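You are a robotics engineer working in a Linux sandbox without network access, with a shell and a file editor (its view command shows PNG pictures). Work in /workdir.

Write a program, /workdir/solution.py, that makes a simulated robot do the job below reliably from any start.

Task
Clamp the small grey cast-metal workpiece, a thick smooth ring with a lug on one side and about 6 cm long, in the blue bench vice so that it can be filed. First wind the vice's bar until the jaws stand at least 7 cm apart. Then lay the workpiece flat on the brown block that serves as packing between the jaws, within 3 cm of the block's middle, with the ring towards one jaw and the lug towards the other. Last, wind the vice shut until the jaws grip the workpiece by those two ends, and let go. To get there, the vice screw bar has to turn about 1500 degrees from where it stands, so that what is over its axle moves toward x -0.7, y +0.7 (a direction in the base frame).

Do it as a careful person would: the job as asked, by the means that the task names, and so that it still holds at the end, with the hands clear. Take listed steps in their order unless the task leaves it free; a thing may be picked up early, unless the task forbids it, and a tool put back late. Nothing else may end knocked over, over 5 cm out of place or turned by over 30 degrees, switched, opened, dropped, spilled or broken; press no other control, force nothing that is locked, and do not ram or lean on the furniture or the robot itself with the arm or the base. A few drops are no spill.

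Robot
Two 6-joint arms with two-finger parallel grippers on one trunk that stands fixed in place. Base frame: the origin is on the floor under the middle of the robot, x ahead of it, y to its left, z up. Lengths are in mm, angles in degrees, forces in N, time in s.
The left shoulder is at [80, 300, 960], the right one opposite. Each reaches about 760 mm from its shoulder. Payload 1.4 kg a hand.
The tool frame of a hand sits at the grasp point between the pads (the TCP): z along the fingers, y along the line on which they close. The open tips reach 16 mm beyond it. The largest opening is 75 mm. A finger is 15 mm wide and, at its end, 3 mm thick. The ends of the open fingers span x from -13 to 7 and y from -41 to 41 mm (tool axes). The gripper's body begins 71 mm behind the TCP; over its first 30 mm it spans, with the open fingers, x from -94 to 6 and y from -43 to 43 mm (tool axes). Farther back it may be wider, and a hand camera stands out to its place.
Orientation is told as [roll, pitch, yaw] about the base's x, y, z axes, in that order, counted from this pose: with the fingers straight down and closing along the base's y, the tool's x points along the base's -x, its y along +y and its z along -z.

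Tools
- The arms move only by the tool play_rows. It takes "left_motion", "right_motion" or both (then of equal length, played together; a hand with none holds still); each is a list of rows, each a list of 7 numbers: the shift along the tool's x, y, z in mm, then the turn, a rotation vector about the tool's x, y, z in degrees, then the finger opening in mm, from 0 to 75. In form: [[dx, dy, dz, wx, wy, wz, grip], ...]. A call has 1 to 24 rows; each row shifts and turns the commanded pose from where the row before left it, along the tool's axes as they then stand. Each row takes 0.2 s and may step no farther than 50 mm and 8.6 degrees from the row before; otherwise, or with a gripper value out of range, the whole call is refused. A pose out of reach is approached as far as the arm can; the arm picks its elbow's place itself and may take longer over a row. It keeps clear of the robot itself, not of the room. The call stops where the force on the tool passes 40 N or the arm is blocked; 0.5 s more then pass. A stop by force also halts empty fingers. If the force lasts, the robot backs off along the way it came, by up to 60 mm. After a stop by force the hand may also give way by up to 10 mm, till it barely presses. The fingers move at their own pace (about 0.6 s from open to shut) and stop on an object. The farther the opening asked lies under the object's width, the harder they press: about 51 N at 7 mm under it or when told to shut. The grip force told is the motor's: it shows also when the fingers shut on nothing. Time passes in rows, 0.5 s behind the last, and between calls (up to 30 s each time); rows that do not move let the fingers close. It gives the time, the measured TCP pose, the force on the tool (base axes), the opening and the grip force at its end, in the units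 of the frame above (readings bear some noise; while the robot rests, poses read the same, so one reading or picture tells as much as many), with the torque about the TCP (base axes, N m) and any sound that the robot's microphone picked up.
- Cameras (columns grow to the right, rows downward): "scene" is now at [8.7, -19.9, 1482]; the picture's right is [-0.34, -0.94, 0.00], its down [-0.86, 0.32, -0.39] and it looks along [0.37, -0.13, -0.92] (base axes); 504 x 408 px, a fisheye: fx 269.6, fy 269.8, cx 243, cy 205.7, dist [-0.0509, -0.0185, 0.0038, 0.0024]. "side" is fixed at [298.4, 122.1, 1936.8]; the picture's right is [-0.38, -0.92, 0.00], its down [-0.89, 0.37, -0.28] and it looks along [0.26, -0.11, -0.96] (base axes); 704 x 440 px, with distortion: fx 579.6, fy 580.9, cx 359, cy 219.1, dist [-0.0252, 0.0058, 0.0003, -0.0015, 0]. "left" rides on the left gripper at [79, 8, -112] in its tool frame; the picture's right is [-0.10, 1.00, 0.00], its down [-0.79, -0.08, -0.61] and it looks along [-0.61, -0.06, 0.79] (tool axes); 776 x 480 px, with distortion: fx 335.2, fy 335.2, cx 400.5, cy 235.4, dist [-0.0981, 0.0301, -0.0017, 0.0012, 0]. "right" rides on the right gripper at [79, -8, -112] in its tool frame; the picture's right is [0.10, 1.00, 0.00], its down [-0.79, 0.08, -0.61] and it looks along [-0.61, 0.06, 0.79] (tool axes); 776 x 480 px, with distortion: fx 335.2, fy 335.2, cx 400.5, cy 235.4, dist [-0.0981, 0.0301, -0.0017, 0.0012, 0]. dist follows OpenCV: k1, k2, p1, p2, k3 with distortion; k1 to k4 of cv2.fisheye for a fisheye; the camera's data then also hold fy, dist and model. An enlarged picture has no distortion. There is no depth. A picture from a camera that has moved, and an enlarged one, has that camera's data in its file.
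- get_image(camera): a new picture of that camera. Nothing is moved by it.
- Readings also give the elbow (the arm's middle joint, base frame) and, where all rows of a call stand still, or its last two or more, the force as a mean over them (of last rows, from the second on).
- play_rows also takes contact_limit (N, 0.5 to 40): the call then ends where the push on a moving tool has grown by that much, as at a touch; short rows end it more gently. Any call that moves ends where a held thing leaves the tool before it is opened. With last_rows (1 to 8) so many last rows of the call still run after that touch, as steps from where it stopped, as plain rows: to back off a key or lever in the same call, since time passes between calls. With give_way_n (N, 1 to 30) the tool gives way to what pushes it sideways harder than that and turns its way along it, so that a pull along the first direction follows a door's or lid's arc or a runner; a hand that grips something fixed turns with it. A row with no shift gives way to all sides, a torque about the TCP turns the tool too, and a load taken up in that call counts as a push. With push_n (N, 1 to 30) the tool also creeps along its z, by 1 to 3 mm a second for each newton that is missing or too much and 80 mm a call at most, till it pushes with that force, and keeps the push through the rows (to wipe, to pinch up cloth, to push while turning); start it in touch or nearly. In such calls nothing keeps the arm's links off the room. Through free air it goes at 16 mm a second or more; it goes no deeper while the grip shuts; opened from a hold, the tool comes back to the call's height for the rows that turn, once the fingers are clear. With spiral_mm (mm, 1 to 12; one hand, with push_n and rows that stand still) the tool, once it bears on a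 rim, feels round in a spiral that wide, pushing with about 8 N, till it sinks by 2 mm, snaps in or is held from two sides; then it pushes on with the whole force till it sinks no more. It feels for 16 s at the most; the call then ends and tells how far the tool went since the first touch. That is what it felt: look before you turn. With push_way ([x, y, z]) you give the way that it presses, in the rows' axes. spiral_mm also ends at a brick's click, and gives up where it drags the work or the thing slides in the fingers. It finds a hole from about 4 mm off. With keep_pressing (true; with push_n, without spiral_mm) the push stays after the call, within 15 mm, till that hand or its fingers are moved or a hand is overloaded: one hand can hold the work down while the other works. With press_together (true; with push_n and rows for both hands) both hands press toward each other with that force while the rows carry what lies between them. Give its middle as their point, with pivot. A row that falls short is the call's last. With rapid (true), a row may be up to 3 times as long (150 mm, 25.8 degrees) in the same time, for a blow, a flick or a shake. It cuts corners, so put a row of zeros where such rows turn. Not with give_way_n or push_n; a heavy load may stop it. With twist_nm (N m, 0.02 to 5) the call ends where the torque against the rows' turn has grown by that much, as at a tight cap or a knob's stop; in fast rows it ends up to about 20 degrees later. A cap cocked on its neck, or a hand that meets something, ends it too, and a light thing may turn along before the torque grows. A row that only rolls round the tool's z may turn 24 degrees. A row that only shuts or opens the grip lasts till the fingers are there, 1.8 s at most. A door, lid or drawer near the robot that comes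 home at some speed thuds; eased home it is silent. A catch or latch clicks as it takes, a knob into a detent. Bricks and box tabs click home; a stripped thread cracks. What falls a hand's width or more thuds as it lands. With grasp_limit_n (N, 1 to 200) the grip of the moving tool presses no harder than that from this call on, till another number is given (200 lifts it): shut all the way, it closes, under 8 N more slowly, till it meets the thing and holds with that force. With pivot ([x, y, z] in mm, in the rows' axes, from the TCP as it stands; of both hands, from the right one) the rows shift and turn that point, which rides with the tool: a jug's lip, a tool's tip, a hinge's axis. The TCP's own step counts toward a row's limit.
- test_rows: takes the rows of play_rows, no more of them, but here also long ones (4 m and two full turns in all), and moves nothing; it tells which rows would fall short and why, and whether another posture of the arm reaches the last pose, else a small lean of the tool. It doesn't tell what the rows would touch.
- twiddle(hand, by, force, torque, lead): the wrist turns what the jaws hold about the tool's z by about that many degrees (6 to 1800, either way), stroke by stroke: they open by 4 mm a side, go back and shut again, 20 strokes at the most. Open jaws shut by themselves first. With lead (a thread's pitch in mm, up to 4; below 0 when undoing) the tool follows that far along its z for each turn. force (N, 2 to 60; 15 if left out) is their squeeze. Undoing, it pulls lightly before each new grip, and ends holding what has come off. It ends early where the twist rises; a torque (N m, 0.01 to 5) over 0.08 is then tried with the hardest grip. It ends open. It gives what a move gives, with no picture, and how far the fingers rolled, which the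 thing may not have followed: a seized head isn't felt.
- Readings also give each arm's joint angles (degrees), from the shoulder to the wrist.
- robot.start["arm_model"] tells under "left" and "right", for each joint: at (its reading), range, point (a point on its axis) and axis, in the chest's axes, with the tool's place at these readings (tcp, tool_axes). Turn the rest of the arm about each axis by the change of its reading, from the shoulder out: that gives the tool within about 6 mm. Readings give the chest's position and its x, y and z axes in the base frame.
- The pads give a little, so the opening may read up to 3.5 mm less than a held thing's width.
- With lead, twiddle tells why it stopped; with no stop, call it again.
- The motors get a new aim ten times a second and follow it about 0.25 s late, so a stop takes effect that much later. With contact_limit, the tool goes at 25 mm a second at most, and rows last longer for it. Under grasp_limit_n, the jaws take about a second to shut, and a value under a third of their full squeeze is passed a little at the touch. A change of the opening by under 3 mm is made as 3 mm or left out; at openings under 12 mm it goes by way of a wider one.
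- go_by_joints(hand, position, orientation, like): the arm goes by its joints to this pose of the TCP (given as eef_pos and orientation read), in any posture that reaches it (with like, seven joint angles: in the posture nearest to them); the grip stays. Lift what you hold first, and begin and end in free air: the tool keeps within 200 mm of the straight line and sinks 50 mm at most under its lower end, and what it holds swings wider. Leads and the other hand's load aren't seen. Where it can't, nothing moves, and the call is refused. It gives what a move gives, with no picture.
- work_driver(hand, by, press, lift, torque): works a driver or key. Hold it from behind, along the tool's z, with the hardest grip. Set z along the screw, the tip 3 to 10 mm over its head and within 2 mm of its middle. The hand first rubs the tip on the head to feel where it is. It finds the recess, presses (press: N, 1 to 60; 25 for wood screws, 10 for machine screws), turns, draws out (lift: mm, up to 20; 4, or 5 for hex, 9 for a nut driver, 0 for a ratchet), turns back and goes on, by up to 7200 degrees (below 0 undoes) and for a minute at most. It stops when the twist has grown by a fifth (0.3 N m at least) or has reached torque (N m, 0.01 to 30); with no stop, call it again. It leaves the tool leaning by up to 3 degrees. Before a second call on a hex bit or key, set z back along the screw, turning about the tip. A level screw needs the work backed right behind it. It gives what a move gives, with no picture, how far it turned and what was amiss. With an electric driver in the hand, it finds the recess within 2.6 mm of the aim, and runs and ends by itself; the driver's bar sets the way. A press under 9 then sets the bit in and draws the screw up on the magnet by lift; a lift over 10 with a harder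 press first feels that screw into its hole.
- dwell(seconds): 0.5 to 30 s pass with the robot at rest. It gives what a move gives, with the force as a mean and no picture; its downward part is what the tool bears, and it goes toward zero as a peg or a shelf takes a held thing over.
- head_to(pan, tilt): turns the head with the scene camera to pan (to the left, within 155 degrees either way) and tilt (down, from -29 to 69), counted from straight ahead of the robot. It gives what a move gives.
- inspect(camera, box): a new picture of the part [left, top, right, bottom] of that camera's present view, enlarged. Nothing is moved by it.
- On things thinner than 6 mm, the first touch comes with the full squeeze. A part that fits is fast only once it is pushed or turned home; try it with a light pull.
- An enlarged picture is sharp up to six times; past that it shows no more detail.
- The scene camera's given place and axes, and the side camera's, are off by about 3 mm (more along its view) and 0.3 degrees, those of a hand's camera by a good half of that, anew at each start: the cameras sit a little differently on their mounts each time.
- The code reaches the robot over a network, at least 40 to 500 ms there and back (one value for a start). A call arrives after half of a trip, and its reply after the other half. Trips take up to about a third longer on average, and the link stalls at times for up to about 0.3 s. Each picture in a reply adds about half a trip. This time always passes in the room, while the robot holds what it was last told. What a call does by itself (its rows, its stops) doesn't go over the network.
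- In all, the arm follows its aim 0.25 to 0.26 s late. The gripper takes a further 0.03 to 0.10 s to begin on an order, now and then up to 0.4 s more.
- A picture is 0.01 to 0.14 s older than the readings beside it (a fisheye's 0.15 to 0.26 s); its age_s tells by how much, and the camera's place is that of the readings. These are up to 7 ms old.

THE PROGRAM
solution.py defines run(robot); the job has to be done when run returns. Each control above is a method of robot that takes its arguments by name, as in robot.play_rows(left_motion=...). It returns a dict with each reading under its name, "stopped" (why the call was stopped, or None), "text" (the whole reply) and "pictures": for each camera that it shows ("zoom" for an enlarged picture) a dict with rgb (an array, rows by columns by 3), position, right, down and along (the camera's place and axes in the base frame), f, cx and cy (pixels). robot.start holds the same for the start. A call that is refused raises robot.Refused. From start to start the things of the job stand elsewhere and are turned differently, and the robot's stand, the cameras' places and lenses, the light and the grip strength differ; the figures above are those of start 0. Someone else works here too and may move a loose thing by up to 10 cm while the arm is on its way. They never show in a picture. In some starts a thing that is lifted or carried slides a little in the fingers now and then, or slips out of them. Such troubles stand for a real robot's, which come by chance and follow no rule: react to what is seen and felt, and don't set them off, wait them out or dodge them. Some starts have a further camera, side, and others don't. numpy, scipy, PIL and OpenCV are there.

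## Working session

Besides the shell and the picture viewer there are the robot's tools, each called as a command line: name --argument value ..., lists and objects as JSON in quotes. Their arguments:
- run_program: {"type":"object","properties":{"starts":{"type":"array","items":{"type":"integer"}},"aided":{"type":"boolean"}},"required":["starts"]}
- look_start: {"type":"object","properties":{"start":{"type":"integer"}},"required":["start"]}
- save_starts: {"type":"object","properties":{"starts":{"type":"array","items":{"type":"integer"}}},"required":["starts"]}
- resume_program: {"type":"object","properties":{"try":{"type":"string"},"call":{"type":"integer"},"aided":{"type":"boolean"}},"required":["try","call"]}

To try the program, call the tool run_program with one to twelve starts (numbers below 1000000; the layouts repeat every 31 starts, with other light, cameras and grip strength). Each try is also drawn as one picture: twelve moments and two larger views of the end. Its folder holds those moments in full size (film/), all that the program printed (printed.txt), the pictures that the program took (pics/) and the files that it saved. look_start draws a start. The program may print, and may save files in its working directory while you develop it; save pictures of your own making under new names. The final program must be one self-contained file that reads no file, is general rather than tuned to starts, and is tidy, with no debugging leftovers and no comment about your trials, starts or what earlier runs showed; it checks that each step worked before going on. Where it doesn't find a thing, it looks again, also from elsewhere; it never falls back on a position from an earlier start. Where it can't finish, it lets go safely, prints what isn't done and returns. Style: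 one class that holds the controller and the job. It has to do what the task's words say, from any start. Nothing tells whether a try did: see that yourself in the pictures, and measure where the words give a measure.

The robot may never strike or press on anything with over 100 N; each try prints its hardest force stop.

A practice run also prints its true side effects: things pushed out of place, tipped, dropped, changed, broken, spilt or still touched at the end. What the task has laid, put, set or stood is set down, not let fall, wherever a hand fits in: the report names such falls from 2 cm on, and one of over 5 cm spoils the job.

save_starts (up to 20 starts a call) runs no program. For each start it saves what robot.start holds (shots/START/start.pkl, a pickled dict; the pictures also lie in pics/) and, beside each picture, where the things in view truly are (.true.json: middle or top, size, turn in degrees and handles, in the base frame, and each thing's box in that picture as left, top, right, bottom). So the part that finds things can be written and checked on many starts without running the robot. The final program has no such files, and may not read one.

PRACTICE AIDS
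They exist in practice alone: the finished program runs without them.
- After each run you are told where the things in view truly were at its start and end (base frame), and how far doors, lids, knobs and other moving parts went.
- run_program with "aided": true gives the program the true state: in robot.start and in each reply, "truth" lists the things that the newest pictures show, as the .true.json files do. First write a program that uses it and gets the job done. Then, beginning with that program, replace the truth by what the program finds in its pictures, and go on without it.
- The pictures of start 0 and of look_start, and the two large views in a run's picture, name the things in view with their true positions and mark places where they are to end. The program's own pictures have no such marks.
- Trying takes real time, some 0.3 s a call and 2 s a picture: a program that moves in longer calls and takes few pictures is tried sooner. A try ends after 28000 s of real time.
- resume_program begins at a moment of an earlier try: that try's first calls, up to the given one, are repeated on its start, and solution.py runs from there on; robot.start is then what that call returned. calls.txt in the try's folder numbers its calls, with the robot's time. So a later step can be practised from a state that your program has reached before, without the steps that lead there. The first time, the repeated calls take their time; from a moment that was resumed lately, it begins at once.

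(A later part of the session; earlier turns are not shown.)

```bash
cd /workdir && wc -l dev/*.py && cat dev/core.py
```

```text
    41 dev/ba.py
   714 dev/core.py
    35 dev/e1.py
    24 dev/e2.py
    19 dev/exp1.py
    13 dev/exp2.py
    41 dev/exp3.py
    22 dev/exp4.py
    14 dev/exp5.py
    71 dev/hook.py
   591 dev/job.py
    40 dev/kin.py
    46 dev/mv.py
    12 dev/off.py
    17 dev/t1.py
     9 dev/t2.py
    12 dev/t3.py
    32 dev/t4.py
    14 dev/t5.py
    12 dev/t6.py
     8 dev/t_crank.py
    13 dev/t_fr.py
     7 dev/t_fr2.py
    10 dev/t_fr3.py
    10 dev/t_hand.py
    18 dev/t_k.py
    26 dev/t_lay.py
    10 dev/t_log.py
    26 dev/t_plan.py
    12 dev/t_top.py
   130 dev/vis.py
  2049 total
"""Clamp the cast ring in the bench vice: wind open, lay the ring on the block, wind shut.

Lengths are in mm and angles in degrees. Planning is done in the vice frame: its origin lies on
the bench top under the middle of the fixed jaw's face, x runs along the screw away from the bar,
and z is up. The workpiece frame lies under the middle of the ring, with x towards the lug.
"""
import heapq
import itertools
from collections import namedtuple

import cv2
import numpy as np
from scipy.spatial import ConvexHull
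from scipy.spatial.transform import Rotation

HANDS = ("left", "right")
MIRROR = {"left": -1.0, "right": 1.0}
UP = np.array([0.0, 0.0, 1.0])

# The arm. Joints: turn, shoulder, elbow, wrist pitch, wrist swing, roll (the same for both sides).
SHOULDER_OUT, UPPER_ARM, FOREARM, WRIST, ELBOW_STRAIGHT = 20.0, 264.0, 252.2, 74.0, 13.75
WRIST_TO_TCP = np.array([44.0, 0.0, 166.4])
JOINT_LOW = np.array([-140.0, -88.0, ELBOW_STRAIGHT + 8, -88.0, -88.0, -118.0])
JOINT_HIGH = np.array([140.0, 118.0, 175.0, 88.0, 88.0, 118.0])
STIFFNESS = np.array([80.0, 80.0, 80.0, 10.0, 10.0, 10.0])  # N m per radian
PARKED = np.array([0.0, -30.0, 105.0, 70.0, 0.0, 0.0])
OPEN, AJAR = 75.0, 50.0
TIP_CORNER, TIP_MIDDLE, PINCH_POINT = np.array([[6.5, 0.0, 16.0], [0.8, 0.0, 16.0], [0.0, 0.0, 8.0]])

# The vice and the workpiece.
DEGREES_PER_MM = 60.0
AXLE_HEIGHT, BAR_OUT, BAR_HALF, BAR_RADIUS = 46.0, 74.5, 85.0, 4.7
BLOCK_FROM_JAW, BLOCK_TOP = 25.0, 92.0
BENCH_EDGE = -12.0
RING_RADIUS, HOLE_RADIUS, RING_HEIGHT = 17.0, 11.0, 18.0
EAR_END, LUG_END = -21.0, 41.0

# Pinching: the hand's headings and leans that are tried, and the fingertips' heights over the support.
AZIMUTHS = np.arange(0.0, 360.0, 10.0)
TILTS = np.array([10.0, 20.0, 30.0, 38.0, 45.0, 51.0, 57.0, 63.0, 69.0])
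LIFTS = (4.0, 9.0)
CLUTTER_HEIGHT = 21.0

# Winding: the place on the shut fingers that pushes the bar, its circle, and the stand before it.
CRANK_POINT, CRANK_RADIUS, CRANK_STANDOFF = np.array([-5.0, 0.0, -6.0]), 63.0, 50.0
CRANK_LEAD = 17.0
FINGER_AXIS = np.array([0.39, 0.0, 0.92])

Sighting = namedtuple("Sighting", "pose information ring lug")
Station = namedtuple("Station", "hand place azimuth tilt lift way")


# ---------------------------------------------------------------------------------- geometry

def turn(vector):
    return Rotation.from_rotvec(np.array(vector, float), degrees=True).as_matrix()


def turn_about(axis, angle):
    return turn(np.multiply.outer(angle, np.eye(3)[axis]).reshape(-1, 3)).reshape(*np.shape(angle), 3, 3)


def rotation_vector(matrix):
    return Rotation.from_matrix(matrix).as_rotvec(degrees=True)


def frame(rotation=np.eye(3), position=(0.0, 0.0, 0.0)):
    """One pose matrix, or a stack of them."""
    stack = np.broadcast_shapes(np.shape(rotation)[:-2], np.shape(position)[:-1])
    pose = np.zeros((*stack, 4, 4))
    pose[..., :3, :3], pose[..., :3, 3], pose[..., 3, 3] = rotation, position, 1.0
    return pose


def difference(pose, other):
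    """The shift and the turn, in the common frame, that lead from the other pose to this one."""
    return np.concatenate([(pose - other)[:3, 3], rotation_vector(pose[:3, :3] @ other[:3, :3].T)])


def displaced(pose, six):
    return frame(turn(six[..., 3:]) @ pose[..., :3, :3], pose[..., :3, 3] + six[..., :3])


def lever_matrix(pose):
    """Takes a small move given in the pose's own frame to the same move in the outer frame."""
    rotation = pose[:3, :3]
    return np.block([[rotation, np.radians(np.cross(pose[:3, 3], rotation.T).T)], [np.zeros((3, 3)), rotation]])


def shift(vector):
    return frame(position=vector)


def small_move(six):
    return frame(turn(six[3:6]), six[:3])


def six_of(pose):
    return np.concatenate([pose[..., :3, 3], rotation_vector(pose[..., :3, :3])], axis=-1)


def inverse(pose):
    return np.linalg.inv(pose)


def apply(pose, points):
    return np.asarray(points, float) @ np.swapaxes(pose[..., :3, :3], -1, -2) + pose[..., None, :3, 3]


def unit(vectors):
    return vectors / (np.linalg.norm(vectors, axis=-1, keepdims=True) + 1e-12)


def wrap(angle, period=360.0):
    return (angle + period / 2) % period - period / 2


def heading(vector):
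    return np.degrees(np.arctan2(vector[..., 1], vector[..., 0]))


def direction(angle):
    angle = np.radians(angle)
    return np.stack([np.cos(angle), np.sin(angle), 0 * angle], axis=-1)


def flat_pose(x, y, z, yaw):
    return frame(turn_about(2, yaw), (x, y, z))


def hand_turn(azimuth, tilt, roll=0.0):
    """Fingers leaning by tilt from straight down towards azimuth, then rolled about themselves."""
    return turn_about(2, azimuth) @ turn_about(1, 180.0 - np.asarray(tilt)) @ turn_about(2, roll)


def straight(start, end, step=8.0):
    """Poses along a straight line, without the first."""
    way = difference(end, start)
    count = int(max(np.linalg.norm(way[:3]) / step, np.linalg.norm(way[3:]) / 4.0)) + 1
    return displaced(start, np.arange(1, count + 1)[:, None] / count * way)


def pinch_pose(place, azimuth, tilt, lift):
    """The tool about a ring that lies at this place, with the fingertips lift above what it lies on."""
    rotation = hand_turn(azimuth, tilt)
    height = lift - (rotation @ (TIP_CORNER - PINCH_POINT))[..., 2]
    return frame(rotation, place + np.multiply.outer(height, UP) - rotation @ PINCH_POINT)


def drawn_back(pose):
    """The offset from which the empty hand comes in to this pose."""
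    return 30.0 * UP - 60.0 * pose[..., :3, 2]


# -------------------------------------------------------------------------------- kinematics

def arm_points(joints):
    """Elbow, wrist pitch axis and wrist centre, from the arm's mount."""
    outward = direction(joints[..., 0])
    point, points = SHOULDER_OUT * outward, []
    leans = np.cumsum(joints[..., 1:4], axis=-1) - [0.0, ELBOW_STRAIGHT, 0.0]
    for k, length in enumerate((UPPER_ARM, FOREARM, WRIST)):
        lean = np.radians(leans[..., k, None])
        point = point + length * (np.sin(lean) * outward + np.cos(lean) * [0.0, 0.0, 1.0])
        points.append(point)
    return points


def forward(joints):
    """The tool's pose from the arm's mount."""
    rotation = (turn_about(2, joints[..., 0]) @ turn_about(1, joints[..., 1:4].sum(-1))
                @ turn_about(0, joints[..., 4]) @ turn_about(2, joints[..., 5]))
    return frame(rotation, arm_points(joints)[2] + rotation @ WRIST_TO_TCP)


def backward(pose):
    """Joints for a tool pose from the arm's mount; out of reach gives the arm at full stretch towards it."""
    wrist = pose[..., :3, 3] - pose[..., :3, :3] @ WRIST_TO_TCP
    azimuth = heading(wrist)
    rest = turn_about(2, -azimuth) @ pose[..., :3, :3]
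    pitch = np.arctan2(rest[..., 0, 2], rest[..., 2, 2]) % (2 * np.pi)
    out = np.hypot(wrist[..., 0], wrist[..., 1]) - SHOULDER_OUT - WRIST * np.sin(pitch)
    up = wrist[..., 2] - WRIST * np.cos(pitch)
    bend = np.arccos(np.clip((out**2 + up**2 - UPPER_ARM**2 - FOREARM**2) / (2 * UPPER_ARM * FOREARM), -1, 1))
    bend = np.maximum(bend, np.radians(JOINT_LOW[2] - ELBOW_STRAIGHT))
    shoulder = np.arctan2(out, up) - np.arctan2(FOREARM * np.sin(bend), UPPER_ARM + FOREARM * np.cos(bend))
    elbow = bend + np.radians(ELBOW_STRAIGHT)
    swing = -np.arcsin(np.clip(rest[..., 1, 2], -1, 1))
    roll = np.arctan2(rest[..., 1, 0], rest[..., 1, 1])
    return np.degrees(np.stack([np.radians(azimuth), shoulder, elbow, pitch - shoulder - elbow, swing, roll], -1))


def joint_room(joints):
    """How far the tightest joint is from its end; negative where the pose can't be taken."""
    return np.minimum(joints - JOINT_LOW, JOINT_HIGH - joints).min(-1)


# ------------------------------------------------------------------------------------ shapes

def corners(*spans):
    return np.array(list(itertools.product(*spans)), float)


def circle(radius, count):
    return radius * direction((np.arange(count) + 0.5) * 360.0 / count)


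def extruded(profile, half_width):
    return np.array([(x, side * half_width, z) for x, z in profile for side in (-1, 1)], float)


def cylinder(radius, low, high, x=0.0, count=24):
    return np.vstack([circle(radius, count) + (x, 0.0, z) for z in (low, high)])


def solid(points, stuff, part, rounding=0.0):
    """A convex piece: the hull of the points, grown by the rounding."""
    hull = ConvexHull(points)
    faces = hull.equations
    edges = [(*np.delete(simplex, k), f, g)
             for f, (simplex, neighbours) in enumerate(zip(hull.simplices, hull.neighbors))
             for k, g in enumerate(neighbours) if f < g and faces[f, :3] @ faces[g, :3] < 0.9999]
    planes = np.unique(faces.round(5), axis=0) - [0.0, 0.0, 0.0, rounding]
    return dict(points=points, faces=faces, planes=planes, edges=np.array(edges),
                stuff=stuff, part=part, rounding=rounding)


def placed(pieces, pose):
    back = inverse(pose)
    return [dict(piece, points=apply(pose, piece["points"]), faces=piece["faces"] @ back,
                 planes=piece["planes"] @ back) for piece in pieces]


def vice_halves():
    """The fixed half, and the moving half with the block that rides on it, as they stand with the jaws shut."""
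    plate = corners((0, 8.2), (-70.5, 70.5), (99, 125))
    jaw = corners((10.7, 23.5), (-68.3, 68.3), (101.3, 123.8))
    rim = circle(18.5, 16)
    rim = rim + np.c_[np.where(rim[:, 0] > 0, 100.9, 13.1), np.sign(rim[:, 1]) * 63.8, np.zeros(16)]
    fixed = [solid(plate, "steel", "vice"), solid(jaw, "blue", "vice", 2.5),
             solid(corners((13.4, 112.7), (-37.2, 37.2), (5, 66.6)), "blue", "vice", 2.5),
             solid(extruded([(13.4, 64), (48, 64), (36.1, 123.6), (13.4, 123.6)], 37.2), "blue", "vice", 2.5),
             solid(np.vstack([rim + (0, 0, 2.5), rim + (0, 0, 11.5)]), "blue", "vice", 2.5)]
    hub = cylinder(14.5, 56, 85, count=16)[:, ::-1] + (0, 0, AXLE_HEIGHT)
    lower = extruded([(11.1, 33.5), (53.4, 33.5), (53.4, 69.2), (39.7, 95.7), (11.1, 95.7)], 34.7)
    upper = extruded([(11.1, 90.7), (39.7, 95.7), (32.3, 123.2), (11.1, 123.2)], 34.7)
    moving = [solid(points * (-1, 1, 1), stuff, "jaw", rounding) for points, stuff, rounding in (
        (plate, "steel", 0.0), (jaw, "blue", 2.5), (lower, "blue", 2.5), (upper, "blue", 2.5),
        (hub, "steel", 0.0), (corners((-90, 12), (-17, 17), (30, 62)), "steel", 0.0))]
    block = corners(BLOCK_FROM_JAW + np.array([-28, 28]), (-52, 52), (65, BLOCK_TOP - 3))
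    return fixed, moving + [solid(block, "cork", "block", 3.0)]


FIXED_HALF, MOVING_HALF = vice_halves()
BAR = [solid(corners((-0.1, 0.1), (-0.1, 0.1), (5 - BAR_HALF, BAR_HALF - 5)), "steel", "bar", BAR_RADIUS)]
BENCH = [solid(corners((BENCH_EDGE, 900), (-190, 1500), (-900, 0)), "wood", "bench")]
WORKPIECE = [solid(cylinder(RING_RADIUS - 0.6, 0.6, RING_HEIGHT - 0.8), "cast", "ring", 0.7),
             solid(corners((15, 31), (-4.5, 4.5), (0.6, 7.4)), "cast", "lug", 0.6),
             solid(cylinder(5.5, 0.6, 11.6, x=35.0, count=12), "cast", "lug", 0.6),
             solid(corners((EAR_END + 0.6, -15), (-5, 5), (1, 17)), "cast", "ears", 0.6)]
WORKPIECE_POINTS = np.vstack([piece["points"] for piece in WORKPIECE])
WORKPIECE_BALLS = np.array([(0, 0, 9, 20), (25, 0, 4, 7), (35, 0, 6, 8)], float)


def spoke(angle):
    """The direction of the bar at this angle, which counts from upright towards +y, the way that opens."""
    return direction(90.0 - angle)[..., (2, 0, 1)]


def hub_at(gap):
    return np.array([-gap - BAR_OUT, 0.0, AXLE_HEIGHT])


def vice_pieces(gap, bar=None):
    pieces = FIXED_HALF + placed(MOVING_HALF, shift((-gap, 0.0, 0.0)))
    return pieces if bar is None else pieces + placed(BAR, frame(turn_about(0, -bar), hub_at(gap)))


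def distance_to(pieces, points):
    """Distance of each point from the nearest piece: negative inside, on the safe side at corners."""
    columns = np.ascontiguousarray(points.reshape(-1, 3).T, np.float32)
    nearest = np.full(columns.shape[1], 1e3, np.float32)
    for piece in pieces:
        planes = piece["planes"].astype(np.float32)
        np.minimum(nearest, (planes[:, :3] @ columns + planes[:, 3:]).max(0), out=nearest)
    return nearest.reshape(points.shape[:-1])


def finger_section(z):
    """Back edge (tool x) and thickness of a finger at this tool z."""
    return np.interp(-z, (-16, -4, 16, 31, 44), (-5, -15, -32, -55, -93)), 3.0 + (16.0 - z) / 3.0


def carriage(opening, side):
    return corners((-94, -35), side * (opening / 2 + np.array([0, 42])), (-52, -75))


def hand_balls(hand, opening):
    """The hand as balls in the tool frame: x, y, z, radius. The fingertips may come nearer to things than the rest."""
    balls = []
    for z in (16, 10, 4, -4, -12, -21, -31, -44, -56):
        back, thickness = finger_section(z)
        for x in np.linspace(back, 6.5, 2 + int(-back / 18)):
            balls += [(x, side * (opening / 2 + y), z, np.interp(z, (-40, 10), (0, -3)))
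                      for side in (-1, 1) for y in (0, thickness)]
    body = [corners((-94, -60, -27, 7), (-43, -14, 14, 43), (-62, -88)), carriage(opening, 1), carriage(opening, -1)]
    balls += [(*point, 0) for point in np.vstack(body)]
    balls += [(-44, 0, -105, 32), (-44, 0, -135, 32), (-44, 0, -166, 60), (-88, 0, -100, 18)]
    balls += [(x, 0, -128, 7) for x in (5, 25, 45, 62)] + [(85.5, -8 * MIRROR[hand], -120.5, 13)]
    return np.array(balls, float)


def hand_hulls(opening):
    """Point sets whose hulls cover the fingers and the gripper's body, in the tool frame."""
    hulls = [corners((-95, 8), (-44, 44), (-92, -56)), carriage(opening, 1), carriage(opening, -1)]
    for side, levels in itertools.product((-1, 1), ((16, -16), (-16, -31), (-31, -44, -66))):
        hulls.append(np.vstack([corners((finger_section(z)[0], 7),
                                        side * (opening / 2 + np.array([0, finger_section(z)[1]])), (z,))
                                for z in levels]))
    return hulls


# ------------------------------------------------------------------------------------ vision

def camera_pose(picture):
    left, _, right = np.linalg.svd(np.array([picture["right"], picture["down"], picture["along"]]).T)
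    return frame(left @ right, picture["position"])


def project(picture, points):
    """Pixels of points given in the camera's frame."""
    depth = np.maximum(points[..., 2], 1.0)
    x, y = points[..., 0] / depth, points[..., 1] / depth
    square, k = x * x + y * y, picture.get("dist")
< truncated lines 368-474 >
...   if sense > 0:
            keep &= ((normals * sight).sum(1) < -0.1) & (np.abs(spokes[:, 0]) < 0.93)
        across = unit(np.cross(np.cross(pose[:3, 2], normals), sight))
        across *= np.sign((across * normals).sum(1))[:, None]
        sets.append(pick(dict(point=points, normal=across, layer=np.ones(len(points), int),
                              part=np.full(len(points), part)), keep))
    return joined(*sets)


def seen_from(view, camera, edges):
    """The edges that the view shows, with their pixels and their normals in the picture."""
    back = inverse(camera)
    edges = pick(edges, in_sight(view, apply(back, edges["point"])))
    pixels = project(view, apply(back, edges["point"]))
    beside = project(view, apply(back, edges["point"] + 0.2 * edges["normal"]))
    return dict(edges, pixel=pixels, across=unit(beside - pixels))


def slopes(view, blur):
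    """For both layers, the way downhill at each pixel, nearly of length one on a clear edge."""
    smooth = cv2.GaussianBlur(view["layers"][..., :2], (0, 0), blur)
    slope = -np.stack(np.gradient(smooth, axis=(1, 0)), -1)
    slope /= np.linalg.norm(slope, axis=-1, keepdims=True) + 0.012 / blur
    return slope.reshape(*smooth.shape[:2], 4).astype(np.float32)


def agreement(field, edges, offsets):
    """How well the picture's slopes agree with the edges when these are moved by each pixel offset."""
    weights = (np.eye(2)[edges["layer"]][:, :, None] * edges["across"][:, None]).reshape(-1, 4)
    scores = [np.einsum("onk,nk->o", sample(field, edges["pixel"] + some[:, None]), weights)
              for some in np.array_split(offsets, len(offsets) // 4000 + 1)]
    return np.concatenate(scores) / len(weights)


def pixel_grid(reach, step):
    span = np.arange(-int(reach / step), int(reach / step) + 1) * step
    return corners(span, span)


def fit_edges(view, edges, model, spread, reaches):
    """Least-squares fit of model(x), the edges' points in the camera's frame, to the picture.

    x starts at zero with the covariance spread; reaches are the search widths in pixels. Gives
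    x, the information matrix of the picture alone, and for each edge point whether it was found.
    """
    prior = np.linalg.inv(spread)
    x, rows = np.zeros(len(prior)), np.arange(len(edges["layer"]))
    for reach in reaches:
        points = model(x)
        pixels, pixel_size = project(view, points), np.median(points[:, 2]) / view["f"]
        steps = np.arange(-reach - 1.5, reach + 1.6, 0.5)
        profile = sample(view["layers"], pixels[:, None] + steps[:, None] * edges["across"][:, None])
        drop, steps = profile[:, :-4] - profile[:, 4:], steps[2:-2]
        strength, plain = drop[rows, :, edges["layer"]], drop[rows, :, edges["layer"] + 2]
        best = np.argmax(strength * np.exp(-0.5 * (steps / reach) ** 2), axis=1)
        plain = plain * (np.abs(steps - steps[best][:, None]) <= 2.5)
        peak = np.maximum(plain - 0.5 * plain.max(1, keepdims=True), 0) + 1e-9
        offset = (peak * steps).sum(1) / peak.sum(1)
        strength = strength[rows, best] * (plain.max(1) > 0)
        noise = np.hypot(0.7, 0.6 / pixel_size)
        weight = np.clip((strength - 0.003) / 0.015, 0, 1) / (1 + (3 * offset / reach) ** 2) / (3 * noise) ** 2
        slope = np.stack([((project(view, model(x + 1e-3 * axis)) - pixels) * edges["across"]).sum(1) / 1e-3
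                          for axis in np.eye(len(x))], axis=1)
        information = slope.T @ (slope * weight[:, None])
        x = x + np.linalg.solve(information + prior, slope.T @ (weight * offset) - prior @ x)
    return x, information, (strength > 0.005) & (np.abs(offset) < 1.5 * noise)


def narrowing(widest, narrowest=2.5):
    return np.geomspace(max(widest, narrowest), narrowest, 6)


def variances(*sigmas):
    return np.diag(np.square(np.array(sigmas, float)))


LYING = variances(3, 3, 0.01, 0.01, 0.01, 6)


def top_view(view, camera, middle, half, step, height):
    """The picture's layers laid out on a level square about the middle, and the points of that square."""
    span = np.arange(-half, half + 0.1, step)
    points = np.stack([*np.meshgrid(middle[0] + span, middle[1] + span), np.full((len(span),) * 2, height)], -1)
    local = apply(inverse(camera), points)
    return sample(view["layers"], project(view, local)), points, in_sight(view, local)


def ray_through(view, pixel):
    """The unit ray of a pixel, in the camera's frame."""
    ray = np.array([0.0, 0.0, 1.0])
    for _ in range(30):
        ray[:2] += (pixel - project(view, 1e3 * ray)) / view["f"]
    return unit(ray)


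def vice_candidates(view):
    """Pixels in the middle of brown patches that have strong blue on all sides, the best first."""
    rgb = cv2.GaussianBlur(view["rgb"].astype(np.float32), (0, 0), 0.7)
    red, green, blue = np.moveaxis(rgb, -1, 0)
    tint = view["layers"][..., 0] - np.median(view["layers"][..., 0])
    brown = ((tint < -0.06) & (green > 0.55 * red) & (green > 1.15 * blue)).astype(np.float32)
    strong_blue = (tint > 0.09).astype(np.float32)
    score = cv2.GaussianBlur(strong_blue, (0, 0), view["f"] / 25) * (0.03 + cv2.GaussianBlur(brown, (0, 0), view["f"] / 60))
    pixels = []
    while len(pixels) < 3 and score.max() > 0.002:
        pixels.append(np.array(cv2.minMaxLoc(score)[3], float))
        cv2.circle(score, tuple(int(value) for value in pixels[-1]), int(view["f"] / 8), 0.0, -1)
    return pixels


def fit_vice(view, camera, gap, bar, loose):
    """Refine the camera's pose in the vice frame and the jaws' opening; also gives the share of edges found."""
    spread = variances(20, 20, 20, 0.4, 0.4, 8, 10) if loose else variances(1, 1, 1, 0.1, 0.1, 0.2, 4)
    for widest in (0.012 * view["f"], 4.0) if loose else (0.005 * view["f"], 3.0):
        edges = seen_from(view, camera, outline(vice_pieces(gap, bar), camera[:3, 3]))
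        edges = pick(edges, edges["part"] != "bar")
        if len(edges["part"]) < 60:
            return camera, gap, 0.0
        slide = np.outer(edges["part"] != "vice", (-1.0, 0.0, 0.0))
        back = inverse(camera)
        x, _, found = fit_edges(view, edges, lambda x: apply(back @ small_move(x), edges["point"] + x[6] * slide),
                                spread, narrowing(widest))
        camera, gap = inverse(small_move(x)) @ camera, gap + x[6]
    return camera, gap, found.mean()


def search_vice(view):
    """The vice near the middle of an enlarged picture: camera pose in its frame, opening, share of edges found."""
    camera = camera_pose(view)
    size = np.array(view["hidden"].shape[::-1])
    ray = camera[:3, :3] @ ray_through(view, size / 2)
    blur = view["f"] / 300
    field, offsets, guesses = slopes(view, blur), pixel_grid(0.2 * size[0], 1.5 * blur), []
    for yaw, height in itertools.product(heading(ray) + np.arange(-100, 101, 8), (760.0, 830.0, 900.0, 970.0)):
        block = camera[:3, 3] + ray * (height + BLOCK_TOP - camera[2, 3]) / ray[2]
        vice = frame(turn_about(2, yaw), block) @ shift((55.0 - BLOCK_FROM_JAW, 0.0, -BLOCK_TOP))
        local = inverse(vice) @ camera
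        edges = seen_from(view, local, outline(vice_pieces(55.0), local[:3, 3], 7.0))
        if len(edges["part"]) > 40:
            scores = agreement(field, edges, offsets)
            depth = np.linalg.norm(block - camera[:3, 3]) * (ray @ camera[:3, 2])
            moved = np.append(offsets[scores.argmax()], 0.0) * depth / view["f"]
            guesses.append((scores.max(), local @ shift(-moved)))
    guesses.sort(key=lambda guess: -guess[0])
    fits = [fit_vice(view, local, 55.0, None, True) for _, local in guesses[:4]]
    camera, gap, _ = max(fits, key=lambda fit: fit[2], default=(camera, 55.0, 0.0))
    fits = [fit_vice(view, camera @ shift((0.0, down, 0.0)), gap + wider, None, True)
            for wider, down in itertools.product((-6.0, 0.0, 6.0, 14.0), (-3.0, 3.0))]
    return max(fits, key=lambda fit: fit[2])


def find_bar(view, camera, gap):
    """The bar's angle, and by how much it stands out from any other angle."""
    angles, eye, back = np.arange(0.0, 180.0, 1.5), camera[:3, 3], inverse(camera)
    spokes = spoke(angles)
    along = np.concatenate([np.arange(-76.0, -19, 3), np.arange(22.0, 77, 3)])
    middle = hub_at(gap) + along[:, None] * spokes[:, None]
    across = unit(np.cross(spokes[:, None], middle - eye))
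    score = np.zeros(middle.shape[:2])
    for side in (-1, 1):
        inner, outer = (sample(view["layers"], project(view, apply(back, middle + across * side * offset)))
                        for offset in (BAR_RADIUS - 1.7, BAR_RADIUS + 1.7))
        step = np.linalg.norm((inner - outer)[..., :2], axis=-1)
        score += step / (step + 0.03)
    free = first_hit(vice_pieces(gap), eye, middle.reshape(-1, 3))[0].reshape(score.shape) > 0
    free &= in_sight(view, apply(back, middle))
    score = ((score * free).sum(1) + 8 * np.median(score)) / (free.sum(1) + 8)
    best = angles[score.argmax()]
    return best, score.max() - score[np.abs(wrap(angles - best, 180.0)) > 15].max()


def fit_hand_camera(view, camera, spread, pieces):
    """The hand camera's pose in the vice frame, the picture's information on it, and the share of edges found."""
    edges = outline(pieces, camera[:3, 3], 2.0)
    edges = pick(edges, np.isin(edges["part"], ("vice", "jaw", "block")))
    sigma = np.sqrt(np.diag(spread))
    distance = np.linalg.norm(edges["point"] - camera[:3, 3], axis=1).mean()
    reach = np.clip(2.5 * view["f"] * (sigma[:2].max() / distance + np.radians(sigma[3:5].max())), 12, 70)
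    blur = max(1.5, reach / 25)
    field, offsets, guesses = slopes(view, blur), pixel_grid(reach, blur), []
    for roll in (-6, -3, 0, 3, 6) if sigma[5] > 1.2 else (0,):
        rolled = camera @ frame(turn_about(2, roll))
        seen = seen_from(view, rolled, pick(edges, slice(None, None, 2)))
        if len(seen["part"]) > 25:
            scores, middle = agreement(field, seen, offsets), seen["pixel"].mean(0)
            swing = np.cross(ray_through(view, middle + offsets[scores.argmax()]), ray_through(view, middle))
            guesses.append((scores.max(), rolled @ frame(turn(np.degrees(swing)))))
    if not guesses:
        return camera, np.zeros((6, 6)), 0.0
    camera = max(guesses, key=lambda guess: guess[0])[1]
    for widest in (max(6.0, reach / 4), 5.0):
        edges = seen_from(view, camera, outline(pieces, camera[:3, 3], 2.0))
        edges = pick(edges, np.isin(edges["part"], ("vice", "jaw", "block")))
        if len(edges["part"]) < 50:
            return camera, np.zeros((6, 6)), 0.0
        back = inverse(camera)
        x, information, found = fit_edges(view, edges, lambda x: apply(inverse(small_move(x)) @ back, edges["point"]),
                                          variances(15, 15, 15, 4, 4, 4), narrowing(widest))
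        camera = camera @ small_move(x)
    return camera, information, found.mean()


def ring_candidates(view, camera, middle, half, floor, count):
    """The places on a level square where the picture looks most like the ring's top face."""
    step = 1.2
    layers, points, visible = top_view(view, camera, middle, half, step, floor + RING_HEIGHT)
    field = slopes(dict(layers=layers), 1.2) * visible[..., None]
    span = np.arange(-16, 17) * step
    spokes = np.dstack(np.meshgrid(span, span))
    radius = np.linalg.norm(spokes, axis=2)
    outer, inner = (np.exp(-0.5 * ((radius - rim) / step) ** 2) for rim in (RING_RADIUS, HOLE_RADIUS))
    kernel = np.dstack([unit(spokes) * outer[..., None], unit(spokes) * (0.6 * outer - 1.5 * inner)[..., None]])
    score = sum(cv2.filter2D(np.float32(field[..., k]), -1, np.float32(kernel[..., k])) for k in range(4))
    places = []
    for _ in range(count):
        column, row = cv2.minMaxLoc(score)[3]
        places.append(points[row, column] - (0.0, 0.0, RING_HEIGHT))
        cv2.circle(score, (column, row), 14, -1e3, -1)
    return places


def fit_workpiece(view, camera, pose, spread, widest, others):
    """Refine the workpiece's pose; gives it with the picture's information and the shares of edges found."""
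    for reach in (widest, 3.0):
        edges = seen_from(view, camera, workpiece_edges(pose, camera[:3, 3], others))
        if (edges["part"] == "ring").sum() < 25:
            return Sighting(pose, np.zeros((6, 6)), 0.0, 0.0)
        own, onward = apply(inverse(pose), edges["point"]), inverse(camera) @ pose
        x, information, found = fit_edges(view, edges, lambda x: apply(onward @ small_move(x), own), spread,
                                          narrowing(reach))
        pose = pose @ small_move(x)
    ring = edges["part"] == "ring"
    return Sighting(pose, information, found[ring].mean(), found[~ring].sum() / max((~ring).sum(), 20))


def best_of(sightings, pose):
    return max(sightings, key=lambda seen: seen.ring + 0.5 * seen.lug, default=Sighting(pose, np.zeros((6, 6)), 0.0, 0.0))


def track_workpiece(view, camera, pose, reach, turns, spread, others):
    """The workpiece within reach mm of this pose across the line of sight, and turned by about one of the turns."""
    pixel_size = apply(inverse(camera), [pose[:3, 3]])[0, 2] / view["f"]
    blur = max(1.3, 0.7 / pixel_size)
    field, offsets, guesses = slopes(view, blur), pixel_grid(reach / pixel_size, blur), []
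    for vector in turns:
        turned = pose @ frame(turn(vector))
        edges = seen_from(view, camera, workpiece_edges(turned, camera[:3, 3], others))
        if len(edges["part"]) > 25:
            scores = agreement(field, edges, offsets)
            guesses.append((scores.max(), shift(camera[:3, :2] @ offsets[scores.argmax()] * pixel_size) @ turned))
    guesses.sort(key=lambda guess: -guess[0])
    return best_of([fit_workpiece(view, camera, guess, spread, 4 * blur, others) for _, guess in guesses[:3]], pose)


def search_workpiece(view, camera, place, others):
    """The workpiece lying flat, turned any way, with its ring near this place."""
    eye, field = camera[:3, 3], slopes(view, 1.3)
    edges = seen_from(view, camera, workpiece_edges(shift(place), eye, others))
    edges = pick(edges, edges["part"] == "ring")
    if len(edges["part"]) < 25:
        return best_of([], shift(place))
    nearby = place + np.c_[pixel_grid(4.0, 0.5), np.zeros(17 * 17)]
    pixels = project(view, apply(inverse(camera), np.vstack([place, nearby])))
    place = nearby[agreement(field, edges, pixels[1:] - pixels[0]).argmax()]
    guesses = []
    for yaw in np.arange(0.0, 360.0, 6.0):
        pose = flat_pose(*place, yaw)
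        edges = seen_from(view, camera, workpiece_edges(pose, eye, others))
        edges = pick(edges, edges["part"] != "ring")
        count = len(edges["part"])
        if count:
            guesses.append((agreement(field, edges, pixel_grid(1.0, 1.0)).max() * count / (count + 25), pose))
    guesses.sort(key=lambda guess: -guess[0])
    return best_of([fit_workpiece(view, camera, pose, LYING, 4.0, others) for _, pose in guesses[:3]], shift(place))
```

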